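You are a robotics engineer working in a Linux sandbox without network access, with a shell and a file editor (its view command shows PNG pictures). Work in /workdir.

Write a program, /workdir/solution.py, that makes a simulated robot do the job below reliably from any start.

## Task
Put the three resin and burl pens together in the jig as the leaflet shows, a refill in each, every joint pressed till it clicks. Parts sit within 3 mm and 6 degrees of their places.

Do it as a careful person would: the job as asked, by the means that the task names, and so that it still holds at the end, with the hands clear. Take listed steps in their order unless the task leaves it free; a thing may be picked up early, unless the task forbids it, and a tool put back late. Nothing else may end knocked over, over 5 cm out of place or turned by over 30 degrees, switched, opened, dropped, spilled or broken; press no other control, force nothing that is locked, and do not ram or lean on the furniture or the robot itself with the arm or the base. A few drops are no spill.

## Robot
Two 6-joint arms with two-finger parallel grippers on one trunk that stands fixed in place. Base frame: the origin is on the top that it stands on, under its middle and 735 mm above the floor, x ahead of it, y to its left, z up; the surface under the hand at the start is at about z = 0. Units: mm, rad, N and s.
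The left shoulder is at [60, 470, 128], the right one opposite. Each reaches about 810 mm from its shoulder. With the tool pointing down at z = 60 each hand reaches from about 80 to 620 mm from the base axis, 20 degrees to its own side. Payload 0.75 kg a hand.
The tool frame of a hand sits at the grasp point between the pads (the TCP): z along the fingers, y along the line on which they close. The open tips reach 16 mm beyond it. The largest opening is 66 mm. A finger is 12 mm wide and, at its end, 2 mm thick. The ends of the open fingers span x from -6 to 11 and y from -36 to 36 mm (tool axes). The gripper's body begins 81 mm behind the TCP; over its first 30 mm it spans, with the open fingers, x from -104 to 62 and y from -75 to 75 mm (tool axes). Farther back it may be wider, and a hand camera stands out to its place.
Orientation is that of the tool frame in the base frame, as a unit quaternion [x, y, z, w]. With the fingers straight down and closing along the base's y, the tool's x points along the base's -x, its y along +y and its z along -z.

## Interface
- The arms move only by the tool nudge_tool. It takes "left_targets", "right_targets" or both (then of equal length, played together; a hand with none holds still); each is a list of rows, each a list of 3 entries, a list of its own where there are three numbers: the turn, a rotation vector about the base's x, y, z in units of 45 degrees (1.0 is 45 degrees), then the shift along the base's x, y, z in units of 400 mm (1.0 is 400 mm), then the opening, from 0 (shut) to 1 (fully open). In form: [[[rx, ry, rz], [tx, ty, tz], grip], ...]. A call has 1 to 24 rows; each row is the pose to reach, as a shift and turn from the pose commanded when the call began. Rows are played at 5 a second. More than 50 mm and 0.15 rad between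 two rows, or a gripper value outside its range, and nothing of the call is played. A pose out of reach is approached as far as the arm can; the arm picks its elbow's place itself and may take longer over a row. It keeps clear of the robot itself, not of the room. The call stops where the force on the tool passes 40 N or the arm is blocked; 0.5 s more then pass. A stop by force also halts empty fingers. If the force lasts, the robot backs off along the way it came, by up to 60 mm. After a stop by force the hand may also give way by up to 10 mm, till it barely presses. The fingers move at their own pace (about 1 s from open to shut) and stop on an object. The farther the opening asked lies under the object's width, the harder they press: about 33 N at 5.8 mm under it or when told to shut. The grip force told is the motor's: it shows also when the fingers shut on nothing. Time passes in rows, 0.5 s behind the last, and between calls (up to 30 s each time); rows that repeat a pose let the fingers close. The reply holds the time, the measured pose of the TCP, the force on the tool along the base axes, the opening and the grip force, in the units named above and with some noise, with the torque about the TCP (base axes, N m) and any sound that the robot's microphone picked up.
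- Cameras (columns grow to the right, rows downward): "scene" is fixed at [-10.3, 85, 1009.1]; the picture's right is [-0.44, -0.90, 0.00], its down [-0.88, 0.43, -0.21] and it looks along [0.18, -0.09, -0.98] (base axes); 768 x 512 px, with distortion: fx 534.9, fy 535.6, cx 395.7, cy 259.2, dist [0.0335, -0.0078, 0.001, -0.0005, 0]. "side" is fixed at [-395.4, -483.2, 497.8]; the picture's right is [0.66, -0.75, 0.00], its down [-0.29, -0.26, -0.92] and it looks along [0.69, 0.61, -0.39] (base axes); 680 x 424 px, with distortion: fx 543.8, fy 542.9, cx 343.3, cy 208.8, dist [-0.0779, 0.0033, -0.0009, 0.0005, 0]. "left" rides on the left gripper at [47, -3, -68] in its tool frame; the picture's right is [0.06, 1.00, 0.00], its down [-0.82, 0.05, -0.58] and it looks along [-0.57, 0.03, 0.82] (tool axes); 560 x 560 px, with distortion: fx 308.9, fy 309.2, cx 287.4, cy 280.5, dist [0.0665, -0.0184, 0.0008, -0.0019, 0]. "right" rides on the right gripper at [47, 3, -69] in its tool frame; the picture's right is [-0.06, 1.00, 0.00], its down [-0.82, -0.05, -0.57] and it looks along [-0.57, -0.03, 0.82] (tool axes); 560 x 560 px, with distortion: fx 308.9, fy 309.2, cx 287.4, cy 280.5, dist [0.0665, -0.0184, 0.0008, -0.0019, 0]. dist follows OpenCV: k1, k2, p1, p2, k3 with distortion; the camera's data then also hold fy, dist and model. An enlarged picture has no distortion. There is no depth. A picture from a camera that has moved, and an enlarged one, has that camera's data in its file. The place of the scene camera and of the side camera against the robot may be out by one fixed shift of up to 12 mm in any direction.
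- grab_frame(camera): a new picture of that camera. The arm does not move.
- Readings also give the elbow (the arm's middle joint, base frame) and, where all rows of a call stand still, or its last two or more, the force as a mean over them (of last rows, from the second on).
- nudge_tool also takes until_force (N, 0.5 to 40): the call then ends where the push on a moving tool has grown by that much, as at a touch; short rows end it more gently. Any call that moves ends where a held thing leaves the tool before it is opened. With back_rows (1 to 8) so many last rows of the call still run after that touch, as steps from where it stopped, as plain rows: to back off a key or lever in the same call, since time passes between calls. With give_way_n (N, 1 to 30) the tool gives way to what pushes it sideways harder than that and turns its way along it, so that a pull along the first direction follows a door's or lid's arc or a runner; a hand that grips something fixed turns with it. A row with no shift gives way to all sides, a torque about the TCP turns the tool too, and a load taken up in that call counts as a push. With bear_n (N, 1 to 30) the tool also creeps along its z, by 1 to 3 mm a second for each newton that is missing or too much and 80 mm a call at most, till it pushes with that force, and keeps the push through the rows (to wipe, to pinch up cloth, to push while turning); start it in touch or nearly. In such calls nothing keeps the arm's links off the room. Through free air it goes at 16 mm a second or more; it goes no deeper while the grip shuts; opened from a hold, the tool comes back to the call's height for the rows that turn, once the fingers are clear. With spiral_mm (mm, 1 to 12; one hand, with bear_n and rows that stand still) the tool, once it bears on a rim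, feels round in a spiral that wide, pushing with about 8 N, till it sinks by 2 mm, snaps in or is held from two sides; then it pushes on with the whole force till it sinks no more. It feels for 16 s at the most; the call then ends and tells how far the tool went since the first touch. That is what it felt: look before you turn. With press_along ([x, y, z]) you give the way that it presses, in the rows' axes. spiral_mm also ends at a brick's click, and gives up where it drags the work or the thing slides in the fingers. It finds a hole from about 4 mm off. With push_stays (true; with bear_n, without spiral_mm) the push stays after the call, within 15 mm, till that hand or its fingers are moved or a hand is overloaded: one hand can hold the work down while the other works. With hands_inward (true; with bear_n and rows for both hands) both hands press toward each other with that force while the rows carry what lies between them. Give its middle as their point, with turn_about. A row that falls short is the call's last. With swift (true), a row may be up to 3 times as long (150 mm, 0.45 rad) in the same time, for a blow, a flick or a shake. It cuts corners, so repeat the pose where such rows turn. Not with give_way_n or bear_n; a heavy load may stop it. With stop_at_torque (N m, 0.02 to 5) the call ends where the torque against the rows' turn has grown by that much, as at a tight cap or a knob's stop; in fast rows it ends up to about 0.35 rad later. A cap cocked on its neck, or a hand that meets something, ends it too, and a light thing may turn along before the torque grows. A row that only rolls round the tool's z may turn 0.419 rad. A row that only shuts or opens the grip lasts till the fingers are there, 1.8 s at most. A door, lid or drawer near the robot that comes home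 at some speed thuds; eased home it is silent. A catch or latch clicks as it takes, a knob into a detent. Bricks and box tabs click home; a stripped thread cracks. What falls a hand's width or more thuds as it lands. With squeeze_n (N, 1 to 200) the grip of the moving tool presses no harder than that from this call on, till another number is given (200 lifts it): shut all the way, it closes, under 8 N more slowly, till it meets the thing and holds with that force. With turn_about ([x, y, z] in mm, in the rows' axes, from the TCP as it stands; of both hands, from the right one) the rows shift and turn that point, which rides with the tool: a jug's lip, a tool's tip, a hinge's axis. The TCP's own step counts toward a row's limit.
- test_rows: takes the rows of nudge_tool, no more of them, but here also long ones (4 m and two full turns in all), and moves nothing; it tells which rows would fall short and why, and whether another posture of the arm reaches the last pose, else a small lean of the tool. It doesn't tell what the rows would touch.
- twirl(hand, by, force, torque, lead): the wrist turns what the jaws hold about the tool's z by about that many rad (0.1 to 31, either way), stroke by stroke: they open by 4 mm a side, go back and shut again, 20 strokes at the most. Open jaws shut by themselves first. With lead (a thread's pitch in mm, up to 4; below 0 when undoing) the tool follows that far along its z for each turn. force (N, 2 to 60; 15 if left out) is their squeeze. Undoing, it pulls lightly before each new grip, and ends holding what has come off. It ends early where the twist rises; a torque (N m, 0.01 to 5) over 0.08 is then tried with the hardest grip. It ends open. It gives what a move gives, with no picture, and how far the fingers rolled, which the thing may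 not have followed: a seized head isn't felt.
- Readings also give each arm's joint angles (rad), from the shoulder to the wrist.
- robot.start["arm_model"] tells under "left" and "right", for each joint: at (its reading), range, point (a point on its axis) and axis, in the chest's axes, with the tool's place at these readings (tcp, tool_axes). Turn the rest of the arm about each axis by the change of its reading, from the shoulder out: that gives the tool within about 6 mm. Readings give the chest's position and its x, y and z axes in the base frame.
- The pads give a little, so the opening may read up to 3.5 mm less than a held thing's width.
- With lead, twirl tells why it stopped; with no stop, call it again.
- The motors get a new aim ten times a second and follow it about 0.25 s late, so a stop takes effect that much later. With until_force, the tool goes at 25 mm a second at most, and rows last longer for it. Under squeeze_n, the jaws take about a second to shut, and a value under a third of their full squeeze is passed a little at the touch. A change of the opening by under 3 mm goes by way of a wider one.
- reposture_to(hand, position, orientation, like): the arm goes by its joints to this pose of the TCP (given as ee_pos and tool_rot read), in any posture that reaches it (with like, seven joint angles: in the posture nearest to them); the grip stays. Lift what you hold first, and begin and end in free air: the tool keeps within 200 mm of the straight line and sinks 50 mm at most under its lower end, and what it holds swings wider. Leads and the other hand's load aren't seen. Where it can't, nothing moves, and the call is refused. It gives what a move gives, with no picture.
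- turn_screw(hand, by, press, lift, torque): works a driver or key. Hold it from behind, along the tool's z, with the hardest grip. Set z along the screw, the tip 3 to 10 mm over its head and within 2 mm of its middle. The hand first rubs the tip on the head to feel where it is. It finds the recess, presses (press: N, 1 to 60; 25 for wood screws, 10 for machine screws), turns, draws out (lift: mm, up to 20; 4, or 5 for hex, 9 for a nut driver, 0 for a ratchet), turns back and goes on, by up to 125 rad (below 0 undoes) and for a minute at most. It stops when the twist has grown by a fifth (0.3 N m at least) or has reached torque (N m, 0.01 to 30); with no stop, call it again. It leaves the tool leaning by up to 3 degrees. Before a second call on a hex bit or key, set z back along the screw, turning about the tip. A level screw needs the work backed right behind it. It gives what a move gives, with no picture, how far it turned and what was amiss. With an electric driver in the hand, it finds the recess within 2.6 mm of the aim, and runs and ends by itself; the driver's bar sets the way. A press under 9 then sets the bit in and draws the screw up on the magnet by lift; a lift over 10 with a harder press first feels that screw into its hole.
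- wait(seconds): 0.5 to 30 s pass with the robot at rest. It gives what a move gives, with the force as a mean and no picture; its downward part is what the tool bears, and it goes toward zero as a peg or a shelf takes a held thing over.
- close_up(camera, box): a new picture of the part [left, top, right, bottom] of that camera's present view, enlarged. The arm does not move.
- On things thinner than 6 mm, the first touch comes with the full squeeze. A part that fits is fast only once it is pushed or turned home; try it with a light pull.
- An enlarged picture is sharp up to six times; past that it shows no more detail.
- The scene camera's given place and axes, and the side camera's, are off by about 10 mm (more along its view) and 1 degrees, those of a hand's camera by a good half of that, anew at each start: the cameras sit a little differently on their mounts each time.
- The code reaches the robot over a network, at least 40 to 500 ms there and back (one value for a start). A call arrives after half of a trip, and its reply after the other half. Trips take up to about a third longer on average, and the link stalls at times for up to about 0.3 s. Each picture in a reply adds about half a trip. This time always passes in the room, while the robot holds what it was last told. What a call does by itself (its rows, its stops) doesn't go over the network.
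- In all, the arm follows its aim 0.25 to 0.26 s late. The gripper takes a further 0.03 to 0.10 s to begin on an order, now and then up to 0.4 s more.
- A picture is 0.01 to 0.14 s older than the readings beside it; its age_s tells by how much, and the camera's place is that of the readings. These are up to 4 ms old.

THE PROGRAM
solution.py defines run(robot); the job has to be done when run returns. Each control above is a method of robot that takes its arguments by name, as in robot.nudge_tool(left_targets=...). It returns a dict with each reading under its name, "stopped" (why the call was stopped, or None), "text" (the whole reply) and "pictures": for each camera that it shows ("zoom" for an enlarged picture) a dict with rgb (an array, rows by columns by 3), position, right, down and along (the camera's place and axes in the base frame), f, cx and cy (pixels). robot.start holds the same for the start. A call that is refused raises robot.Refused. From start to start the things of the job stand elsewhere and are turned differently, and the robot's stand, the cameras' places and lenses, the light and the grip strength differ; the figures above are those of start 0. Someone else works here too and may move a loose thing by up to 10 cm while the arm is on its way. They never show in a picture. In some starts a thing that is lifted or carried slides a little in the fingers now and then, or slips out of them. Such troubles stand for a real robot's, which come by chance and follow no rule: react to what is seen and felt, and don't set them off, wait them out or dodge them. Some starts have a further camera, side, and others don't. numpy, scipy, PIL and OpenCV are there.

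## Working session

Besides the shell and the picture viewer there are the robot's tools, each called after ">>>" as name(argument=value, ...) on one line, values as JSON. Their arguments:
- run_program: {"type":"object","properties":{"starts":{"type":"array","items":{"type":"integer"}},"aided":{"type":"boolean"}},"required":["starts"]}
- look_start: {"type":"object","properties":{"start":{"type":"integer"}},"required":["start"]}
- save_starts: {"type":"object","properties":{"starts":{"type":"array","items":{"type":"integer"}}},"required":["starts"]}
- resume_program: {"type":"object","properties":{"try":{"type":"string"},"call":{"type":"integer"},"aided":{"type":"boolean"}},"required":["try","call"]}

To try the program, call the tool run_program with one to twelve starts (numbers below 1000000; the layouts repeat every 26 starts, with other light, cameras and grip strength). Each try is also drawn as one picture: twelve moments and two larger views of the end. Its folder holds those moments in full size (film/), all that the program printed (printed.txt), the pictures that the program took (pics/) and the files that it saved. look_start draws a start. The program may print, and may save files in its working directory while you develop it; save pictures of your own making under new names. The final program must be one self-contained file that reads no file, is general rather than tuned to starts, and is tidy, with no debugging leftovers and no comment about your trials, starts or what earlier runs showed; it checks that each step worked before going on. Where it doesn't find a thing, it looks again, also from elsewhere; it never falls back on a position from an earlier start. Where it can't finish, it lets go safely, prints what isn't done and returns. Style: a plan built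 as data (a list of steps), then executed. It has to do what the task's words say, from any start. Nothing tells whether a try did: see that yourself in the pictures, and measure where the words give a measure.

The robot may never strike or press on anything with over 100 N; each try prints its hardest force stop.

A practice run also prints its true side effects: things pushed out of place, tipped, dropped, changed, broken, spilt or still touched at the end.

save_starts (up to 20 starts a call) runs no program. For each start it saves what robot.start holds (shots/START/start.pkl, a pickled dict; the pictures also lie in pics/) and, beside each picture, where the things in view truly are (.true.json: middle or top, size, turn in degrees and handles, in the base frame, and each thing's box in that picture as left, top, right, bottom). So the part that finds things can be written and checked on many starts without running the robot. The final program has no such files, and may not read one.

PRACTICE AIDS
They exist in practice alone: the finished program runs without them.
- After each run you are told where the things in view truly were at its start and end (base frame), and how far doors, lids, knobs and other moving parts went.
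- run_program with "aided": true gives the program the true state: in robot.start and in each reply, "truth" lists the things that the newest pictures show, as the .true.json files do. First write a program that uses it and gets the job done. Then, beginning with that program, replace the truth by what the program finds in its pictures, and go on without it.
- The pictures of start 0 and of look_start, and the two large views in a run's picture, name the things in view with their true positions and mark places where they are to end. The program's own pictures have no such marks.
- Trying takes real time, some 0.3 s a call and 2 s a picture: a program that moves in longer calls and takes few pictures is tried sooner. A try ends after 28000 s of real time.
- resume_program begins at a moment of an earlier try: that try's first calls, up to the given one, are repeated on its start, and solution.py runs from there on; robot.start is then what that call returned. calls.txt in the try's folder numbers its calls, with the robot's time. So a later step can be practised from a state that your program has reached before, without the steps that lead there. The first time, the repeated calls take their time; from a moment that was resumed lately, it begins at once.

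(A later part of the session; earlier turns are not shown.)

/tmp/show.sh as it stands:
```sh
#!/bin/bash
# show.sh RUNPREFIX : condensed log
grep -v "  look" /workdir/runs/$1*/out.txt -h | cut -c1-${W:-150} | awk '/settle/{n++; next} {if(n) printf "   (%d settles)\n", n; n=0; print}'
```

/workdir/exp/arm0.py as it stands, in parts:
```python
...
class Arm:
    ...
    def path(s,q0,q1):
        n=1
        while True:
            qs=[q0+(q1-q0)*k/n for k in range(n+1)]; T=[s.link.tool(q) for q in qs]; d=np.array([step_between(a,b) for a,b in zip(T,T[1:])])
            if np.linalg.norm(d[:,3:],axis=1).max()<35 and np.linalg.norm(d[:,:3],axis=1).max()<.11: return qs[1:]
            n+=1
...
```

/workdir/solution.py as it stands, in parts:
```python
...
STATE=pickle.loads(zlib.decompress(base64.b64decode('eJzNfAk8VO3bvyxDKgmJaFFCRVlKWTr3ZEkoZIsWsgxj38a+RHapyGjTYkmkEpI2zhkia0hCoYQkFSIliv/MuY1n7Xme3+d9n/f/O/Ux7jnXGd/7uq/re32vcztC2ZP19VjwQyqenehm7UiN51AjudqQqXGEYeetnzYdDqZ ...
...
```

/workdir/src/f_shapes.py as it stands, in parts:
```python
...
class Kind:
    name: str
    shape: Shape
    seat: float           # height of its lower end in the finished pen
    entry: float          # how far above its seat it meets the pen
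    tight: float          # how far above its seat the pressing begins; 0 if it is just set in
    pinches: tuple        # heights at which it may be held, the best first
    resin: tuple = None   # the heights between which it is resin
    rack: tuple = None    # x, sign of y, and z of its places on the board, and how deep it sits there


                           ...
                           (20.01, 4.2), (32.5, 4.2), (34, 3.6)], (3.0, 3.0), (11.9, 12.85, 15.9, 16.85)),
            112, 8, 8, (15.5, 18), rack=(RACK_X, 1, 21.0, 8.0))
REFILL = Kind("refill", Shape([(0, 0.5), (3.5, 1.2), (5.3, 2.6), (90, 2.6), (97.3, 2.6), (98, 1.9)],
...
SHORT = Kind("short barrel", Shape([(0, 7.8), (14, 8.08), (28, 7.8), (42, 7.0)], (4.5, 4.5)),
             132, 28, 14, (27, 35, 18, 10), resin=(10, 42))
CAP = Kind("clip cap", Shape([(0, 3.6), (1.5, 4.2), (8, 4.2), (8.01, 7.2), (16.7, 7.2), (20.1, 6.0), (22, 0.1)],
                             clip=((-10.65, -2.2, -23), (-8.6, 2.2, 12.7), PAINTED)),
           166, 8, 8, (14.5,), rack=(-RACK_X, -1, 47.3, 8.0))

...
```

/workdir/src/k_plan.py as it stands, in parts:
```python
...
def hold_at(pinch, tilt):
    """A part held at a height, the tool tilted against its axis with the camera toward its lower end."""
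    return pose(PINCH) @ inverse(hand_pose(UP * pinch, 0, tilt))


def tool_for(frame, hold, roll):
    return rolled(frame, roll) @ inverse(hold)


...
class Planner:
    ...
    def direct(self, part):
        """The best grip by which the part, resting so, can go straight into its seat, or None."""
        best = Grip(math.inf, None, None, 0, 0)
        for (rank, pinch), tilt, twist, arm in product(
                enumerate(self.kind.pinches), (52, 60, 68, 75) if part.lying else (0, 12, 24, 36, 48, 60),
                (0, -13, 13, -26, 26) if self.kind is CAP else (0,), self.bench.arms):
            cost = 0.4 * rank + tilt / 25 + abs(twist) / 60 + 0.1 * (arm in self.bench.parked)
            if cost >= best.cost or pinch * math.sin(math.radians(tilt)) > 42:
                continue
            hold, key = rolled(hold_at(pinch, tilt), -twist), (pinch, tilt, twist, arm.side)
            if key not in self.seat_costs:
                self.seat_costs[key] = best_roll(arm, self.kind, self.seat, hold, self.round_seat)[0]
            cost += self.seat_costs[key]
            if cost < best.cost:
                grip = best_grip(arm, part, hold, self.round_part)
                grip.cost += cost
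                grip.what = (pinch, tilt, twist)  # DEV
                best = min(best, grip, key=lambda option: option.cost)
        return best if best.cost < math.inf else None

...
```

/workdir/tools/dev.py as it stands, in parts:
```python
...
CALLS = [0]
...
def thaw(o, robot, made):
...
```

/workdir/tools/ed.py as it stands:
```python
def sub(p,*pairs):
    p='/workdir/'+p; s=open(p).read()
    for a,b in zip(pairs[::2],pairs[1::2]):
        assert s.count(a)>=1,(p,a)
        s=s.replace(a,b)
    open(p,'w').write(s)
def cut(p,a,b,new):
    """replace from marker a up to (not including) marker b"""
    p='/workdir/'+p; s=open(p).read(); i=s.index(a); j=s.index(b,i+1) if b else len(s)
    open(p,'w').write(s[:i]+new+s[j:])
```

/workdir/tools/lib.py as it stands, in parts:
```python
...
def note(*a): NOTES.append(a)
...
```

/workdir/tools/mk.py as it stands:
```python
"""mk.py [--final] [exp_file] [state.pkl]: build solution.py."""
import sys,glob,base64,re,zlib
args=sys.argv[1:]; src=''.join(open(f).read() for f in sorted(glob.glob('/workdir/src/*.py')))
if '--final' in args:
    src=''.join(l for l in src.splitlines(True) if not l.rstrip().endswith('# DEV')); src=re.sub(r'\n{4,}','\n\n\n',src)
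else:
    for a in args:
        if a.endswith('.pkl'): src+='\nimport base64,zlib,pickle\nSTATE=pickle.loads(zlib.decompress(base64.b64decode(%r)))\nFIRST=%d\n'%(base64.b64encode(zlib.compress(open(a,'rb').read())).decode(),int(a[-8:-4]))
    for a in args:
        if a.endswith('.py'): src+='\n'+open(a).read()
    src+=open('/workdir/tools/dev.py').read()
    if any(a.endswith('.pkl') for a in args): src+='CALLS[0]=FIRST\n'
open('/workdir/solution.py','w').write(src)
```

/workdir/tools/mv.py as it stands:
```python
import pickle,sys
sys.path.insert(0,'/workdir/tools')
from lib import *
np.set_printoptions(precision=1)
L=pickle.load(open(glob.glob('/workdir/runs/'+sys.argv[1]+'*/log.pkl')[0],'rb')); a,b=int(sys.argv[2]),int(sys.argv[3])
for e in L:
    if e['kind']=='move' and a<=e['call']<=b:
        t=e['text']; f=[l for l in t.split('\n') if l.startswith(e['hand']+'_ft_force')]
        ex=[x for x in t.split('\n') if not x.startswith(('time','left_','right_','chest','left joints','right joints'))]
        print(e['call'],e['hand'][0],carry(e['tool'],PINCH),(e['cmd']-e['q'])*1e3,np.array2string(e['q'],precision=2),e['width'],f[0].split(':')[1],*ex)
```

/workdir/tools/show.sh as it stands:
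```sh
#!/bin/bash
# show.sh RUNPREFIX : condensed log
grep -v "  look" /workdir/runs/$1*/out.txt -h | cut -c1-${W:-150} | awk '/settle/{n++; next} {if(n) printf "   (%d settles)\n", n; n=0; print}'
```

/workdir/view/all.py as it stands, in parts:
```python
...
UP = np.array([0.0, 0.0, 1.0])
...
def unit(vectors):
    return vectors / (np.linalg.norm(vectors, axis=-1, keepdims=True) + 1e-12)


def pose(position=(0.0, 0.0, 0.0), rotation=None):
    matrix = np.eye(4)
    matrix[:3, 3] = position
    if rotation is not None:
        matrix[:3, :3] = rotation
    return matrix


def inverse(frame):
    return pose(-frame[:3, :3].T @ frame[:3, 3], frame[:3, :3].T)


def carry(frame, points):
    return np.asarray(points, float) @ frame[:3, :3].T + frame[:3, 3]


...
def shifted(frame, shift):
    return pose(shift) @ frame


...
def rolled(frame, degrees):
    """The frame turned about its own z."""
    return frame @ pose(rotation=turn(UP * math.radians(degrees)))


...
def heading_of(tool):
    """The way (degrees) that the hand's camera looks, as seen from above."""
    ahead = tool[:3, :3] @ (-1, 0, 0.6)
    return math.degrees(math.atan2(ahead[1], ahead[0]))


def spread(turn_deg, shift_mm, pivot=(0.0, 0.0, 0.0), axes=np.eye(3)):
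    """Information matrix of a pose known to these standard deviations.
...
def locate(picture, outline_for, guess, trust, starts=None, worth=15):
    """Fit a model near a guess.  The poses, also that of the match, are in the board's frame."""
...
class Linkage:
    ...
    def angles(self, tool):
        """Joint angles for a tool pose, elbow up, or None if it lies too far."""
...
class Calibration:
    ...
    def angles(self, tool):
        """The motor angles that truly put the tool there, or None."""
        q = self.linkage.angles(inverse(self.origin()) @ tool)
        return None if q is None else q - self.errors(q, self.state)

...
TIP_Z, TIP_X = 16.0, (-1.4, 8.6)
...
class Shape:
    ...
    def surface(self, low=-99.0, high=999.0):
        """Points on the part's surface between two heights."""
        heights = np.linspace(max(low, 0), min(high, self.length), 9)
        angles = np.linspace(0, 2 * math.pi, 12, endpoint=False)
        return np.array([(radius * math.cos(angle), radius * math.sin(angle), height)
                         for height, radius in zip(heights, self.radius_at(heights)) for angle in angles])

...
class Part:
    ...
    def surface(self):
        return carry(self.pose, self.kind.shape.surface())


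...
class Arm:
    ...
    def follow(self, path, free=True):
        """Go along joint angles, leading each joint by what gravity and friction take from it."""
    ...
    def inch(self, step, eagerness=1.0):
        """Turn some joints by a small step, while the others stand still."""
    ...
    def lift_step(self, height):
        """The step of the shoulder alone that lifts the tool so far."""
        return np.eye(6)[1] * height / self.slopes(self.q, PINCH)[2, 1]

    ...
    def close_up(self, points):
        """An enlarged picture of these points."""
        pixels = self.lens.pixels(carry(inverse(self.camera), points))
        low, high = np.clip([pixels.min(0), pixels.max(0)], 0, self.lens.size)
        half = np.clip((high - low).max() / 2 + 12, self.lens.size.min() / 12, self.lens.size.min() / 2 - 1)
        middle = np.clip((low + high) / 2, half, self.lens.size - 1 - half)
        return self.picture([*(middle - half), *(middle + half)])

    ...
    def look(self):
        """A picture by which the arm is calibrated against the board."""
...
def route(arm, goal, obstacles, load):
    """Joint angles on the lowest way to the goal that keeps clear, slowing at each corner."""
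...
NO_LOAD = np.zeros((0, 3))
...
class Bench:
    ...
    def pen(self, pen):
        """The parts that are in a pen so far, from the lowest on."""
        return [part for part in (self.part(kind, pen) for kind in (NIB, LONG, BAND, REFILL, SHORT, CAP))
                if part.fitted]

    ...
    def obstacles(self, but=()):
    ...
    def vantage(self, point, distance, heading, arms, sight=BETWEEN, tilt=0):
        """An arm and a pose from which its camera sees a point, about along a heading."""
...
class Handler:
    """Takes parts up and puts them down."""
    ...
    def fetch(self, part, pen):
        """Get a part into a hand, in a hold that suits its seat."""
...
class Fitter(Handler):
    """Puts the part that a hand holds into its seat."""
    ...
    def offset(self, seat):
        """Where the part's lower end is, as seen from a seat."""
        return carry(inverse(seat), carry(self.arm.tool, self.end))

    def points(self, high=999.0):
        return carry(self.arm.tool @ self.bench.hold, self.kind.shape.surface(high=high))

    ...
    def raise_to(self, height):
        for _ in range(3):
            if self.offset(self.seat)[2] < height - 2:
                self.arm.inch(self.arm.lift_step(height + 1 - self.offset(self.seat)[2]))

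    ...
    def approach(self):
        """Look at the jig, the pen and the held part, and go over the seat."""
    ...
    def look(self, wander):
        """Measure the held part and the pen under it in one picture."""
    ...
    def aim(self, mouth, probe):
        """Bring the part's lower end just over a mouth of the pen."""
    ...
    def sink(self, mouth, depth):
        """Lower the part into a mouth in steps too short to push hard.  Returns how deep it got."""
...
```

View /workdir/view/m.png

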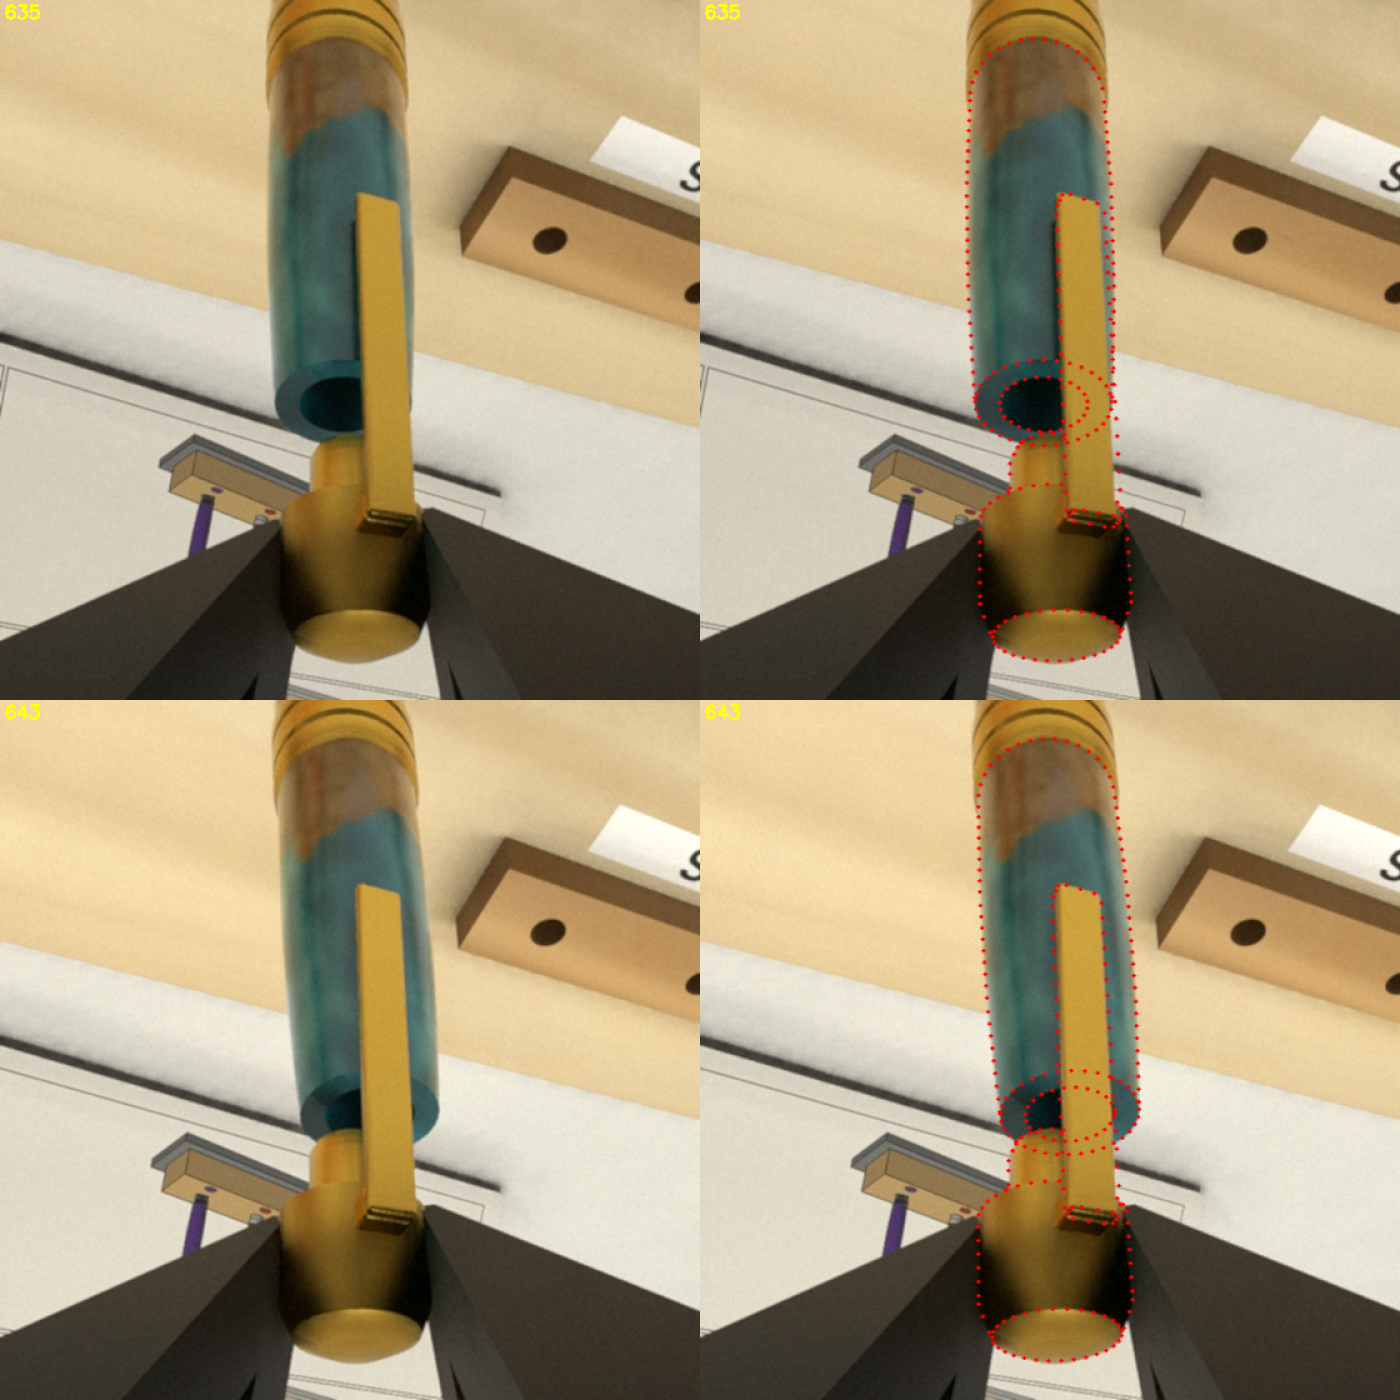

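```bash
cd /workdir && cat src/e_fingers.py src/i_space.py src/a_geometry.py
```

```text
TIP_Z, TIP_X = 16.0, (-1.4, 8.6)


def finger_corners(opening):
    """One finger's outline as the hand's camera sees it, from its outer side round to its inner."""
    front, back = (np.array([x, opening / 2, TIP_Z]) for x in TIP_X[::-1])
    outer = front + (0, 1.6, 0)
    return np.array([outer + 30 * np.array([0.2, 0.432, -1]), outer, front, back,
                     back + 45 * np.array([-0.355, 0.097, -1])])


def finger_outline(opening):
    corners, points, tangents = finger_corners(opening), [], []
    for side in (1, -1):
        for a, b, count in zip(corners, corners[1:], (20, 3, 10, 25)):
            for share in np.arange(1, count + 1) / (count + 1):
                points.append((a + (b - a) * share) * (1, side, 1))
                tangents.append(unit(b - a) * (side, 1, side))
    return Outline(np.array(points), np.array(tangents), np.tile(DARKER, (len(points), 1)))


def hide_fingers(picture, mount, opening):
    corners = finger_corners(opening)
    solid = np.vstack([corners, corners[1] + 60 * np.array([0.2, 0.432, -1]),
                       corners[3] + 75 * np.array([-0.355, 0.097, -1]),
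                       corners[3] + 75 * np.array([-0.355, 0.4, -1])])
    for side in (1, -1):
        picture.hide(picture.pixels(carry(inverse(mount), solid * (1, side, 1))), picture.focal[0] / 130)


# ------------------------------------------------------------------------------------ keeping clear

PARKED = np.array([0.25, -0.45, 1.6, 0.0, 1.75, 0.0])   # for the left arm; the right one mirrors it
PEGS = [(0.0, side * y, 4.0, 37.0) for side in (1, -1) for y in RACK_Y]   # x, y, radius, top
POSTS = [(-RACK_X, -y, 6.8, 55.0) for y in RACK_Y]
CLUTTER_FROM, CLUTTER_TOP = 405.0, 110.0   # other things stand beyond the board's ends


def box_points(low, high, gap):
    """Points on the faces of a box."""
    axes = [np.linspace(a, b, math.ceil((b - a) / gap) + 1) for a, b in zip(low, high)]
    grid = np.stack(np.meshgrid(*axes), -1).reshape(-1, 3)
    return grid[((grid == low) | (grid == high)).any(1)]


# Rail, hand camera, the housing opposite it, and the wrist.
HAND_BODY = np.vstack([box_points((-22, -75, -111), (22, 75, -81), 15),
                       box_points((22, -18, -105), (62, 18, -64), 14),
                       box_points((-104, -24, -155), (-22, 24, -94), 17),
                       box_points((-32, -42, -235), (32, 42, -111), 22)])


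def hand_points(opening):
    """Points of the hand in the tool's frame, and the room (mm) that each needs round it."""
    fingers = [(x, side * y, TIP_Z - depth) for depth in (0, 4, 9, 15, 22, 30, 40, 50, 62, 76)
               for x in np.linspace(TIP_X[0] - 0.355 * min(depth, 60), TIP_X[1] + 0.2 * min(depth, 60), 4)
               for y in (opening / 2, opening / 2 + 1.8 + 0.432 * min(depth, 62)) for side in (1, -1)]
    room = np.r_[[0.04 * (TIP_Z - z) for _, _, z in fingers], np.full(len(HAND_BODY), 5.0)]
    return np.vstack([fingers, HAND_BODY]), room


def block(low, high, frame=np.eye(4), rounding=0.0):
    """An obstacle: its pose, half sizes, and the radius by which it is larger than these."""
    return frame @ pose(np.add(low, high) / 2), np.subtract(high, low) / 2 - rounding, rounding


def column(frame, radius, height):
    return block((-radius, -radius, 0), (radius, radius, height), frame, min(0.6 * radius, height / 2))


class Obstacles:
    def __init__(self, blocks):
        frames, self.halves, self.roundings = map(np.array, zip(*blocks))
        self.places, self.axes = frames[:, :3, 3], frames[:, :3, :3]

    def distances(self, points, which=slice(None)):
        local = (points - self.places[which, None]) @ self.axes[which]
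        beyond = np.abs(local) - self.halves[which, None]
        return (np.linalg.norm(np.maximum(beyond, 0), axis=2) + np.minimum(beyond.max(2), 0)
                - self.roundings[which, None])

    def gaps(self, arm, q, opening, load=np.zeros((0, 3))):
        """The room left between each near obstacle and the hand, its load and its forearm."""
        frames = [arm.calibration.origin() @ frame
                  for frame in arm.linkage.frames(q + arm.calibration.errors(q, arm.calibration.state))]
        points, room = HANDS[min(HANDS, key=lambda width: abs(width - opening))]
        points = np.vstack([carry(frames[5], points), carry(frames[5], load),
                            np.linspace(frames[2][:3, 3], frames[3][:3, 3], 9)])
        room = np.r_[room, np.zeros(len(load)), np.full(9, 42.0)]
        near = self.distances(points[::23]).min(1) < 90
        return np.append((self.distances(points, near) - room).min(1), 40.0)


HANDS = {opening: hand_points(opening) for opening in range(4, 67, 2)}


def raised(arm, q, height):
    """The posture with the tool at least so high, drawn in as far as its reach asks."""
    tool = arm.calibration.tool(q)
    if tool[2, 3] >= height:
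        return q
    inward = unit((carry(arm.calibration.origin(), arm.linkage.shoulder) - tool[:3, 3]) * (1, 1, 0))
    for pull in range(0, 200, 15):
        lifted = arm.angles(shifted(tool, UP * (height - tool[2, 3]) + inward * pull))
        if lifted is not None and np.abs(lifted - q).max() < 1.3:
            return lifted
    return q + (0, -(height - tool[2, 3]) / 450, 0, 0, 0, 0)


def route(arm, goal, obstacles, load):
    """Joint angles on the lowest way to the goal that keeps clear, slowing at each corner."""
    ends = [arm.q, goal]
    places = np.array([arm.calibration.tool(q)[:3, 3] for q in ends])
    spare = [obstacles.gaps(arm, q, arm.opening, load).min() - 1.5 for q in ends]

    def margin(q):
        away = np.linalg.norm(places - arm.calibration.tool(q)[:3, 3], axis=1)
        return obstacles.gaps(arm, q, arm.opening, load).min() - min(15, *(spare + 0.12 * away))

    tried = []
    for height in (0, *(places[:, 2].min() + np.array([40, 80, 125, 175, 230, 290]))):
        corners = [ends[0], raised(arm, ends[0], height), raised(arm, goal, height), goal]
        path = [q for a, b in zip(corners, corners[1:]) if np.abs(b - a).max() > 1e-6
                for q in arm.between(a, b, eased=True)] or [goal]
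        tried.append((min(margin(q) for a, b in zip([arm.q, *path], path) for q in ((a + b) / 2, b)), path))
        if tried[-1][0] >= 0:
            return path
    least, path = max(tried, key=lambda scored: scored[0])
    note("tight route", least)  # DEV
    if least < -8:
        raise Trouble(f"no clear way for the {arm.side} arm")
    return path


"""Assemble the three pens in the jig, as the leaflet shows.

All places are in the board's frame (mm): x away from the robot, y to its left, z up from the
table.  Every picture is matched against a model of the board, which tells where its camera truly
is and keeps each arm calibrated.  Parts are measured in the same way, as turned shapes.
"""
import math
from dataclasses import dataclass
from itertools import permutations, product

import cv2
import numpy as np
from scipy.spatial.transform import Rotation

# ------------------------------------------------------------------------------------ geometry

UP = np.array([0.0, 0.0, 1.0])


def turn(vector):
    return cv2.Rodrigues(np.asarray(vector, float))[0]


def turn_vector(matrix):
    return Rotation.from_matrix(matrix).as_rotvec()


def unit(vectors):
    return vectors / (np.linalg.norm(vectors, axis=-1, keepdims=True) + 1e-12)


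def pose(position=(0.0, 0.0, 0.0), rotation=None):
    matrix = np.eye(4)
    matrix[:3, 3] = position
    if rotation is not None:
        matrix[:3, :3] = rotation
    return matrix


def inverse(frame):
    return pose(-frame[:3, :3].T @ frame[:3, 3], frame[:3, :3].T)


def carry(frame, points):
    return np.asarray(points, float) @ frame[:3, :3].T + frame[:3, 3]


def stepped(frame, step):
    """The frame after a step (turn, shift) given in its own axes."""
    return frame @ pose(step[3:], turn(step[:3]))


def step_between(start, end):
    relative = inverse(start) @ end
    return np.r_[turn_vector(relative[:3, :3]), relative[:3, 3]]


def shifted(frame, shift):
    return pose(shift) @ frame


def blend(start, end, share):
    return stepped(start, step_between(start, end) * share)


def lean(frame):
    """Angle of the frame's z against the vertical, in degrees."""
    return math.degrees(math.acos(np.clip(frame[2, 2], -1, 1)))


def level(frame):
    """The frame put flat on the table."""
    return pose((*frame[:2, 3], 0), turn([0, 0, math.atan2(frame[1, 0], frame[0, 0])]))


def frame_along(position, axis, heading=(1.0, 0.0, 0.0)):
    """A frame with z along the axis and x as near to the heading as it can be."""
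    z = unit(np.asarray(axis, float))
    y = np.cross(z, heading)
    y = unit(y if np.linalg.norm(y) > 1e-3 else np.cross(z, [0.3, 0.5, 0.8]))
    return pose(position, np.column_stack([np.cross(y, z), y, z]))


def hand_pose(position, heading, tilt=0.0):
    """The tool pointing down, its camera behind it as seen along the heading (degrees).

    A tilt swings the fingers forward along the heading, so that the camera comes down.
    """
    rotation = turn([0, 0, math.radians(heading)]) @ turn([0, -math.radians(tilt), 0])
    return pose(position, rotation @ np.diag([-1.0, 1.0, -1.0]))


def rolled(frame, degrees):
    """The frame turned about its own z."""
    return frame @ pose(rotation=turn(UP * math.radians(degrees)))


def advanced(frame, distance):
    """The frame moved along its own z."""
    return frame @ pose(UP * distance)


def heading_of(tool):
    """The way (degrees) that the hand's camera looks, as seen from above."""
    ahead = tool[:3, :3] @ (-1, 0, 0.6)
    return math.degrees(math.atan2(ahead[1], ahead[0]))


def spread(turn_deg, shift_mm, pivot=(0.0, 0.0, 0.0), axes=np.eye(3)):
    """Information matrix of a pose known to these standard deviations.

    They hold for turns about the pivot, and along the axes; both are given in the pose's own frame.
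    """
    sigma = np.r_[np.radians(np.broadcast_to(turn_deg, 3)), np.broadcast_to(shift_mm, 3)]
    at_pivot = np.eye(6)
    at_pivot[3:, :3] = np.cross(np.eye(3), pivot).T
    scaled = np.kron(np.eye(2), axes.T) @ at_pivot / sigma[:, None]
    return scaled.T @ scaled
```

```bash
cd /workdir && python3 - <<'E'
import sys; sys.path.insert(0,'tools')
from ed import *
sub('src/f_shapes.py',
'''    pinches: tuple        # heights at which it may be held, the best first
''','''    pinches: tuple        # heights at which it may be held, the best first
    shoulder: float = 0   # what lies below this height ends up inside the pen
''',
'112, 8, 8, (15.5, 18), rack','112, 8, 8, (15.5, 18), 8, rack',
'166, 8, 8, (14.5,), rack','166, 8, 8, (14.5,), 8, rack')
sub('src/k_plan.py',
'''def tool_for(frame, hold, roll):''','''def finger_reach(hold):
    """The lowest height of a held part to which the fingertips reach."""
    return carry(inverse(hold), [(x, 0, TIP_Z) for x in TIP_X])[:, 2].min()


def tool_for(frame, hold, roll):''',
'''            hold, key = rolled(hold_at(pinch, tilt), -twist), (pinch, tilt, twist, arm.side)
''','''            pinch += max(0, self.kind.shoulder + 2.7 - finger_reach(hold_at(pinch, tilt)))
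            hold, key = rolled(hold_at(pinch, tilt), -twist), (pinch, tilt, twist, arm.side)
''')
E
cat > exp/c2.py <<'E'

def run(robot):
    bench = thaw(STATE, robot, {})
    part = bench.part(CAP, "teal")
    Handler(bench).fetch(part, "teal")
    note("checkpoint", bench, "held")
    f = Fitter(bench, "teal"); arm = f.arm; f.approach()
    print('reach', finger_reach(bench.hold))
    other = [a for a in bench.arms if a is not arm][0]
    mouth = carry(f.seat, UP * 8)
    a2, tool = bench.vantage(mouth, 270, heading_of(arm.tool) - 100, [other], tilt=45)
    other.follow(route(other, other.angles(tool), bench.obstacles(), NO_LOAD)); bench.parked = []; other.look()
    print('headings', heading_of(arm.tool), heading_of(other.tool))
    box = mouth + np.array([0, 0, -3]) + 20 * np.vstack([np.eye(3), -np.eye(3)])
    def both(tag):
        for a in (arm, other):
            p = a.close_up(box)
            mc = locate(p, CAP.shape.outline, arm.tool @ bench.hold, spread((0.5, 0.5, 2), 1.5 if a is other else 0.4))
            mb = locate(p, SHORT.shape.outline, f.base.pose, spread((1, 1, 0.1), (1.5, 1.5, 0.5)))
            p.entry['fits'] += [("held gold clip cap", mc.pose), ("teal short barrel", mb.pose)]
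            d = mc.pose[:3, 3] - carry(mb.pose, UP * 42)
            v = unit(mouth - p.pose[:3, 3]); r = unit(np.cross(v, UP)); u = np.cross(r, v)
            print('  ', tag, CALLS[0], a.side, mc.found, mb.found, 'd', d, 'across', round(d @ r, 2), 'up', round(d @ u, 2), 'r', np.round(r, 2).tolist(), 'u', np.round(u, 2).tolist())
    for probe in [(0, 0)] * 3:
        f.aim(8, probe); print('aimed', f.offset(f.seat)); both('above')
        start, h0 = arm.tool, f.offset(f.seat)[2]
        f.sink(8, 0.1); both('dipped')
        def bear(force):
            m = arm.bear(shifted(start, UP * (f.offset(f.seat)[2] - h0)), f.end, -force * UP); print('B', force, f.offset(f.seat), m * 1e3, CALLS[0], arm.clicked)
        for force in (3, 6, 9):
            bear(force)
        both('9N')
        if f.offset(f.seat)[2] < 4: 
            for force in (12, 15, 18, 22, 26):
                if not arm.clicked: bear(force)
            both('end')
            break
        bear(0); f.raise_to(13)
    note("checkpoint", bench, "pressed")
E
python3 tools/mk.py exp/c2.py runs/032_start0/state_0611.pkl
```

```text
(no output)
```

>>> resume_program(try="032_start0", call=611)

```text
start 0: the program ran to its end; ended at 1157 s after 37 calls; force stops 0; side effects: pn cap teal is still touched; picture: runs/037_start0/film.png
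truly, at the start (base frame, mm): gold nib middle [217.0, 185.0, 41.0], turned -90.0 degrees; ink refill middle [363.0, -136.0, 71.0], turned -90.0 degrees; silver nib middle [217.0, 237.0, 41.0], turned -90.0 degrees; ink refill middle [364.0, -188.0, 71.0], turned -90.0 degrees; black nib middle [217.0, 289.0, 41.0], turned -90.0 degrees; ink refill middle [364.0, -239.0, 71.0], turned -90.0 degrees; long teal barrel middle [118.0, 171.0, 29.0], turned -33.0 degrees; gold band middle [363.0, 289.0, 38.0], turned -90.0 degrees; short teal barrel middle [410.0, -177.0, 39.0], turned 100.0 degrees; gold clip cap middle [215.0, -187.0, 46.0], turned -90.0 degrees; long red barrel middle [422.0, 290.0, 47.0], turned 25.0 degrees; silver band middle [363.0, 185.0, 38.0], turned -90.0 degrees; short red barrel middle [279.0, -313.0, 21.0], turned 137.0 degrees; silver clip cap middle [215.0, -239.0, 46.0], turned -90.0 degrees; long purple barrel middle [167.0, 58.0, 29.0], turned -35.0 degrees; black band middle [363.0, 237.0, 38.0], turned -90.0 degrees
truly, at the end (base frame, mm): gold nib middle [271.0, 87.0, 49.0], turned -97.0 degrees; ink refill middle [272.0, 85.0, 111.0], turned -30.0 degrees; silver nib middle [271.0, 25.0, 49.0], turned -101.0 degrees; ink refill middle [271.0, 25.0, 111.0], turned -93.0 degrees; black nib middle [271.0, -37.0, 49.0], turned -118.0 degrees; ink refill middle [271.0, -37.0, 111.0], turned -71.0 degrees; long teal barrel middle [272.0, 86.0, 91.0], turned -27.0 degrees; gold band middle [272.0, 85.0, 128.0], turned -127.0 degrees; short teal barrel middle [273.0, 85.0, 152.0], turned 139.0 degrees; gold clip cap middle [271.0, 85.0, 164.0], turned -88.0 degrees; long red barrel middle [271.0, 25.0, 91.0], turned -15.0 degrees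; silver band middle [271.0, 25.0, 129.0], turned -117.0 degrees; short red barrel middle [271.0, 25.0, 152.0], turned -86.0 degrees; silver clip cap middle [215.0, -239.0, 46.0], turned -90.0 degrees; long purple barrel middle [271.0, -37.0, 91.0], turned -53.0 degrees; black band middle [271.0, -37.0, 129.0], turned -115.0 degrees
reach 10.591378942023287
headings 26.65132848102503 -73.35333097549872
aimed [ 0.4 -0.3 13. ]
B 3 [2.2 0.1 0.8] [-0.3 -8.5  1.8  8.4 -1.3 -0.8] 642 True
B 6 [ 1.6 -0.5 -0.3] [-0.2 -5.8  6.6  4.3 -7.9  1.6] 643 True
B 9 [ 1.1 -2.3 -0.4] [  0.2  -1.4   3.4   1.8 -13.1   1.5] 644 True
```

```bash
cd /workdir && W=200 tools/show.sh 037
```

```text
   take gold clip cap right (np.float64(17.051329814649897), 36, 26) roll 0 cost 2.84
   fit 615 gold clip cap 85/120 [ -73.  -212.    47.2] axis [0.1 0.5] moved [ 0.1  0.2 -0.1]
   fit 617 gold clip cap 75/91 [ -72.6 -210.9   47.8] axis [-0.1 -0.2] moved [0.3 0.8 0.5]
   (2 settles)
   width 12.9 hold error [ 0.7 -0.5  0.5]
== checkpoint 622 held cpu 1
   put roll 0 cost 0.39
   fit 625 held gold clip cap 55/70 [-16.6  -4.6 249.7] axis [10.6  4.9] change [-0.   0.  -0.7] [-0.1 -0.1 -0.4]
   fit 625 jig 22/30 [ 0.1 -0.  -0. ] axis [0. 0.] 0.0
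   fit 626 teal short barrel 109/129 [-18.8  62.6 131.4] axis [ 0.2 -0.2] moved [0.2 0.4 0.2]
   put roll 0 cost 0.38
reach 10.591378942023287
headings 26.65132848102503 -73.35333097549872
   fit 631 held gold clip cap 66/102 [-18.8  62.7 191. ] axis [ 0.1 -0.7] change [0.3 0.1 0.3] [ 0.   0.1 -0.1]
   fit 631 teal short barrel 101/129 [-18.4  62.5 131.3] axis [ 0.4 -0. ] moved [ 0.5  0.  -0.1]
   (2 settles)
   fit 634 held gold clip cap 84/103 [-18.1  62.4 180.5] axis [0.5 0. ] change [ 0.3 -0.   0. ] [-0.   0.1 -0. ]
   fit 634 teal short barrel 99/124 [-18.2  62.7 131.4] axis [ 0.5 -0. ] moved [0.3 0.2 0. ]
   (3 settles)
aimed [ 0.4 -0.3 13. ]
   above 637 right 65 76 d [1.  0.2 5.1] across 0.15 up 4.63 r [0.37, -0.93, 0.0] u [0.58, 0.23, 0.78]
   above 638 left 75 107 d [1.1 0.5 5. ] across -1.21 up 4.71 r [-0.96, -0.29, 0.0] u [0.09, -0.3, 0.95]
   dip [-0.7 -0.2 -4.3]
   dipped 640 right 66 61 d [ 0.2 -0.1 -4. ] across 0.15 up -3.17 r [0.36, -0.93, 0.0] u [0.54, 0.2, 0.82]
   dipped 641 left 70 85 d [ 0.2  0.6 -3.8] across -0.35 up -3.76 r [-0.96, -0.29, 0.0] u [0.09, -0.3, 0.95]
B 3 [2.2 0.1 0.8] [-0.3 -8.5  1.8  8.4 -1.3 -0.8] 642 True
   ! call 643 ['heard: snap'] None
B 6 [ 1.6 -0.5 -0.3] [-0.2 -5.8  6.6  4.3 -7.9  1.6] 643 True
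   ! call 644 ['heard: pop'] None
B 9 [ 1.1 -2.3 -0.4] [  0.2  -1.4   3.4   1.8 -13.1   1.5] 644 True
   9N 645 right 64 53 d [ 0.1 -0.1 -8. ] across 0.1 up -6.73 r [0.38, -0.93, 0.0] u [0.49, 0.2, 0.85]
   9N 646 left 68 54 d [ 0.3 -1.3 -8.2] across 0.03 up -7.41 r [-0.96, -0.29, 0.0] u [0.09, -0.3, 0.95]
   end 647 right 60 58 d [ 0.  -0.1 -7.8] across 0.12 up -6.64 r [0.38, -0.93, 0.0] u [0.49, 0.2, 0.85]
   end 648 left 74 59 d [ 0.4 -1.4 -8.3] across 0.02 up -7.44 r [-0.96, -0.29, 0.0] u [0.09, -0.3, 0.95]
== checkpoint 648 pressed cpu 2
```

```bash
cd /workdir && grep -l "heard: pop" runs/*/out.txt runs/*/printed.txt 2>/dev/null; for f in $(grep -l "heard: pop" runs/*/out.txt); do echo "=== $f"; grep -v "  look\|settle" $f | grep -B5 -A7 "heard: pop" | cut -c1-170; done | head -150; python3 tools/mv.py 037 636 648; python3 tools/ov.py 037 -s500 -c3 r641 r646 r648 r640 r645 r647
```

```text
runs/020_start0/out.txt
runs/028_start0/out.txt
runs/037_start0/out.txt
=== runs/020_start0/out.txt
   fit 327 jig 141/156 [ 0.3  0.1 -0.2] axis [-0.  0.] 0.0
   fit 328 gold band 92/149 [-18.2  62.1 112.3] axis [-0.1  0.3] moved [ 1.3 -0.4  0.2]
   put roll -60 cost 0.0 tilt 35
   fit 330 held teal refill 55/88 [-18.   61.5 157.5] axis [-0.  -0.1] change [ 0.   0.5 -0. ] [-0.9  0.1  0.4]
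   fit 330 gold band 22/29 [-18.5  62.1 112.3] axis [-0.3  0.3] moved [-0.4 -0.1 -0. ]
   ! call 337 ['heard: pop'] None
   lowered [ 0.9 -0.2  0.8]
== checkpoint 344 red refill cpu 5
   take red refill right (91, 12, 0) roll 45 cost 0.91
   fit 349 red refill 90/106 [  72.8 -212.7   22. ] axis [ 1.2 -1.4] moved [ 1.8 -3.1 -0. ]
   fit 351 red refill 60/106 [  72.7 -212.1   22.1] axis [ 1.5 -1.5] moved [0.5 0.4 0.1]
   width 3.9 hold error [-0.6  0.3 -0.9]
== checkpoint 355 red refill held cpu 5
=== runs/028_start0/out.txt
   fit 355 held teal refill 41/86 [-19.1  66.6 147.3] axis [ 0.3 -0.1] change [ 0. -0. -0.] [-0.   0.1  0.3]
   fit 355 gold band 70/84 [-18.7  64.4 111.5] axis [-0.   1.3] moved [ 0.2  2.8 -0. ]
   fit 357 held teal refill 40/86 [-19.3  65.3 151.6] axis [0.2 1.3] change [ 0.  0. -0.] [-0.   0.   0.1]
   fit 357 gold band 69/81 [-19.   62.1 111.5] axis [-0.2  0.1] moved [-0.4 -3.1  0.1]
   dip [-0.3 -0.8 73. ]
   ! call 363 ['heard: pop'] None
   lowered [-1.6  2.9 10.7]
== checkpoint 367 red refill cpu 30
   take red refill right (91, 24, 0) roll 45 cost 0.97
   fit 371 red refill 96/115 [  73.2 -212.4   22. ] axis [ 1.3 -1.2] moved [ 2.4 -2.5 -0. ]
   fit 373 red refill 34/115 [  72.9 -212.6   22.3] axis [ 1.6 -1.2] moved [ 0.2 -0.1  0.2]
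TROUBLE red refill it is not where it was
== checkpoint 373 trouble cpu 31
=== runs/037_start0/out.txt
   dipped 640 right 66 61 d [ 0.2 -0.1 -4. ] across 0.15 up -3.17 r [0.36, -0.93, 0.0] u [0.54, 0.2, 0.82]
   dipped 641 left 70 85 d [ 0.2  0.6 -3.8] across -0.35 up -3.76 r [-0.96, -0.29, 0.0] u [0.09, -0.3, 0.95]
B 3 [2.2 0.1 0.8] [-0.3 -8.5  1.8  8.4 -1.3 -0.8] 642 True
   ! call 643 ['heard: snap'] None
B 6 [ 1.6 -0.5 -0.3] [-0.2 -5.8  6.6  4.3 -7.9  1.6] 643 True
   ! call 644 ['heard: pop'] None
B 9 [ 1.1 -2.3 -0.4] [  0.2  -1.4   3.4   1.8 -13.1   1.5] 644 True
   9N 645 right 64 53 d [ 0.1 -0.1 -8. ] across 0.1 up -6.73 r [0.38, -0.93, 0.0] u [0.49, 0.2, 0.85]
   9N 646 left 68 54 d [ 0.3 -1.3 -8.2] across 0.03 up -7.41 r [-0.96, -0.29, 0.0] u [0.09, -0.3, 0.95]
   end 647 right 60 58 d [ 0.  -0.1 -7.8] across 0.12 up -6.64 r [0.38, -0.93, 0.0] u [0.49, 0.2, 0.85]
   end 648 left 74 59 d [ 0.4 -1.4 -8.3] across 0.02 up -7.44 r [-0.96, -0.29, 0.0] u [0.09, -0.3, 0.95]
== checkpoint 648 pressed cpu 2
636 r [-17.4  62.4 195.4] [ -0.7 -21.5  -8.4  -1.8  -2.6   1.8] [ 1.38  0.59  0.89 -0.51  1.27  0.97] 12.9  [0.4, 2.2, 0.9]
639 r [-18.5  62.8 186.1] [ -0.7 -19.2  -8.8  -8.9  -6.1   3.8] [ 1.38  0.61  0.89 -0.5   1.27  0.97] 12.9  [-2.0, -8.1, -3.0]
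642 r [-15.9  62.8 183.2] [ -1.5 -12.7   4.7  10.3   4.2   0.4] [ 1.38  0.6   0.92 -0.52  1.24  0.99] 12.9  [1.9, 5.8, 8.2]
643 r [-16.5  62.3 182.1] [-1.4 -3.3 14.5 10.1  2.2  2.7] [ 1.38  0.6   0.93 -0.52  1.24  0.99] 12.9  [2.4, 7.9, 12.0] heard: snap
644 r [-16.8  60.5 182. ] [-1.   7.8 16.3 11.3  1.6  2.5] [ 1.38  0.59  0.94 -0.52  1.24  1.  ] 12.9  [-0.6, -2.8, 10.0] heard: pop
```

View /workdir/view/m.png

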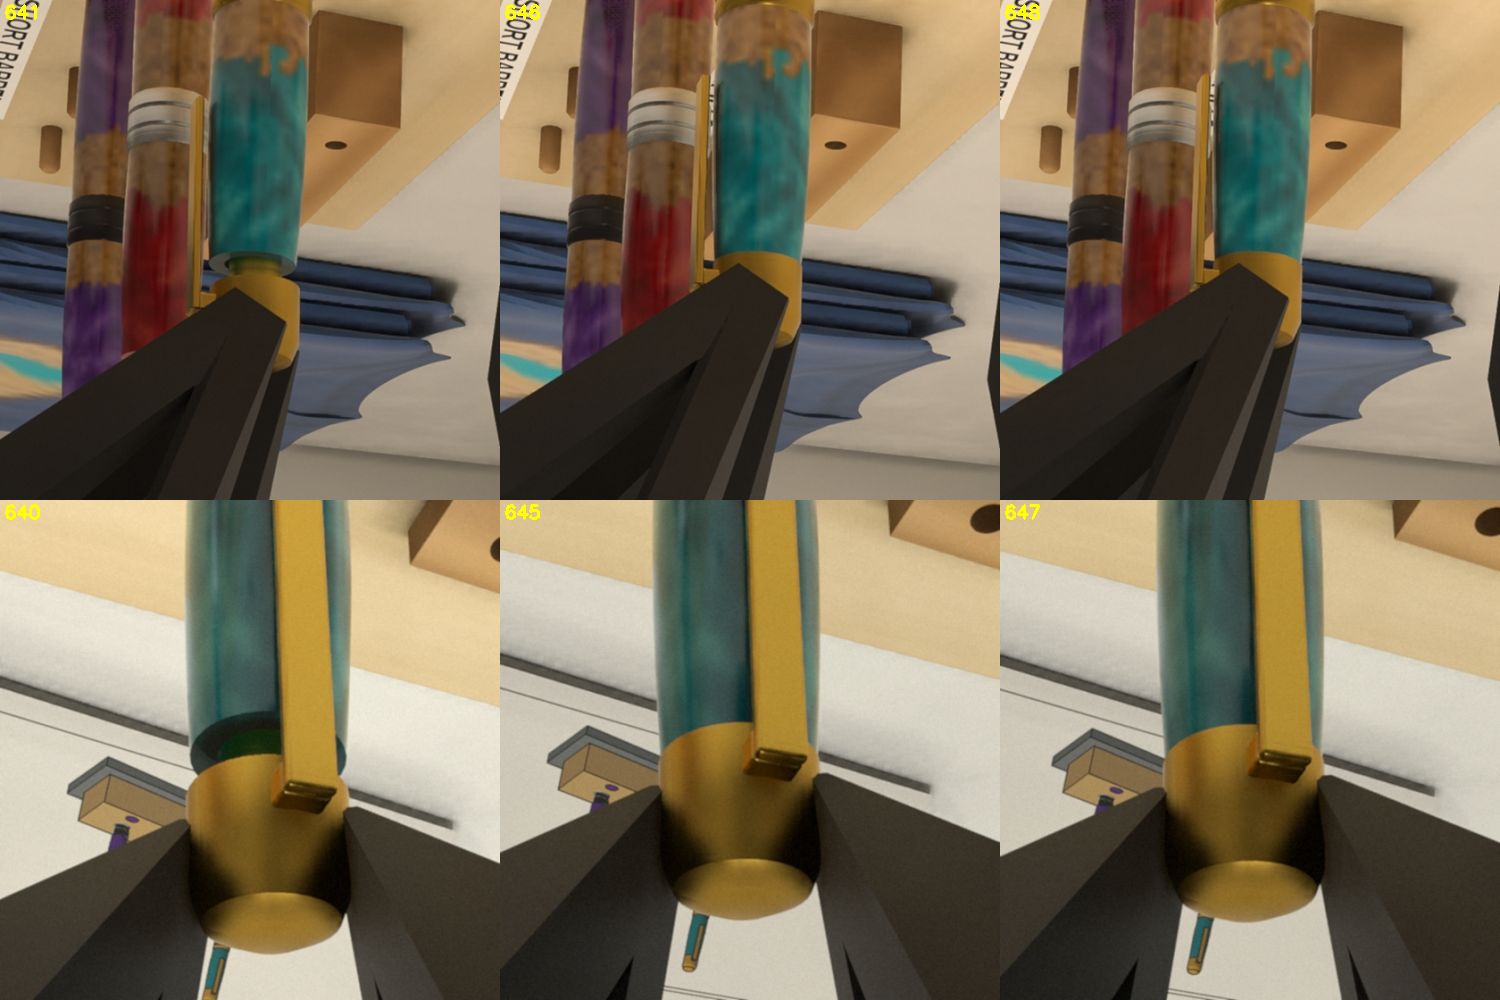

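```bash
cd /workdir && cat > exp/c3.py <<'E'

def run(robot):
    bench = thaw(STATE, robot, {})
    f = Fitter(bench, "teal"); arm = f.arm
    other = [a for a in bench.arms if a is not arm][0]
    print('axis', np.degrees((arm.tool @ bench.hold)[:2, 2]), f.offset(f.upright))
    arm.bear(f.tool(f.upright, f.offset(f.upright)[2]), f.end, 0 * UP)
    print('axis', np.degrees((arm.tool @ bench.hold)[:2, 2]), f.offset(f.upright))
    arm.inch(arm.lift_step(8)); print(f.offset(f.upright))
    arm.inch(arm.lift_step(6)); print(f.offset(f.upright))
    other.close_up(np.vstack([p.surface() for p in bench.pen("teal")] + [f.points()])); print(CALLS[0])
E
python3 tools/mk.py exp/c3.py runs/037_start0/state_0648.pkl
```

```text
(no output)
```

>>> resume_program(try="037_start0", call=648)

```text
start 0: the program ran to its end; ended at 1164 s after 4 calls; force stops 0; side effects: pn cap teal is still touched; picture: runs/038_start0/film.png
truly, at the start (base frame, mm): gold nib middle [217.0, 185.0, 41.0], turned -90.0 degrees; ink refill middle [363.0, -136.0, 71.0], turned -90.0 degrees; silver nib middle [217.0, 237.0, 41.0], turned -90.0 degrees; ink refill middle [364.0, -188.0, 71.0], turned -90.0 degrees; black nib middle [217.0, 289.0, 41.0], turned -90.0 degrees; ink refill middle [364.0, -239.0, 71.0], turned -90.0 degrees; long teal barrel middle [118.0, 171.0, 29.0], turned -33.0 degrees; gold band middle [363.0, 289.0, 38.0], turned -90.0 degrees; short teal barrel middle [410.0, -177.0, 39.0], turned 100.0 degrees; gold clip cap middle [215.0, -187.0, 46.0], turned -90.0 degrees; long red barrel middle [422.0, 290.0, 47.0], turned 25.0 degrees; silver band middle [363.0, 185.0, 38.0], turned -90.0 degrees; short red barrel middle [279.0, -313.0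, 21.0], turned 137.0 degrees; silver clip cap middle [215.0, -239.0, 46.0], turned -90.0 degrees; long purple barrel middle [167.0, 58.0, 29.0], turned -35.0 degrees; black band middle [363.0, 237.0, 38.0], turned -90.0 degrees
truly, at the end (base frame, mm): gold nib middle [271.0, 87.0, 51.0], turned -97.0 degrees; silver nib middle [271.0, 25.0, 49.0], turned -101.0 degrees; black nib middle [271.0, -37.0, 49.0], turned -118.0 degrees; long teal barrel middle [272.0, 87.0, 93.0], turned -26.0 degrees; gold band middle [272.0, 86.0, 131.0], turned -127.0 degrees; short teal barrel middle [273.0, 86.0, 154.0], turned 139.0 degrees; gold clip cap middle [271.0, 86.0, 167.0], turned -88.0 degrees; long red barrel middle [271.0, 25.0, 91.0], turned -15.0 degrees; silver band middle [271.0, 25.0, 129.0], turned -117.0 degrees; short red barrel middle [271.0, 25.0, 152.0], turned -86.0 degrees; silver clip cap middle [215.0, -239.0, 46.0], turned -90.0 degrees; long purple barrel middle [271.0, -37.0, 91.0], turned -53.0 degrees; black band middle [271.0, -37.0, 129.0], turned -115.0 degrees; short purple barrel middle [271.0, -38.0, 152.0], turned -97.0 degrees; black clip cap middle [215.0, -135.0, 46.0], turned -90.0 degrees; pen jig middle [265.0, 25.0, 35.0], turned -90.0 degrees
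axis [0.4 0.7] [ 2.1 -1.3 -0.9]
axis [ 0.2 -0.2] [ 2.5  0.9 -0.8]
[ 2.  -0.8 -0.5]
[ 2.  -0.2  1.4]
652
```

```bash
cd /workdir && W=200 tools/show.sh 038; ls runs/038_start0/pics | tail -3; tail -8 runs/038_start0/calls.txt | cut -c1-200
```

```text
axis [0.4 0.7] [ 2.1 -1.3 -0.9]
   ! call 649 ['heard: snap'] None
axis [ 0.2 -0.2] [ 2.5  0.9 -0.8]
[ 2.  -0.8 -0.5]
[ 2.  -0.2  1.4]
652
712_zoom.png
716_zoom.json
716_zoom.png
645 1156.5 s close_up
646 1156.8 s close_up
647 1157.0 s close_up
648 1157.3 s close_up
649 1158.5 s nudge_tool
650 1161.1 s nudge_tool
651 1163.6 s nudge_tool
652 1163.7 s close_up
```

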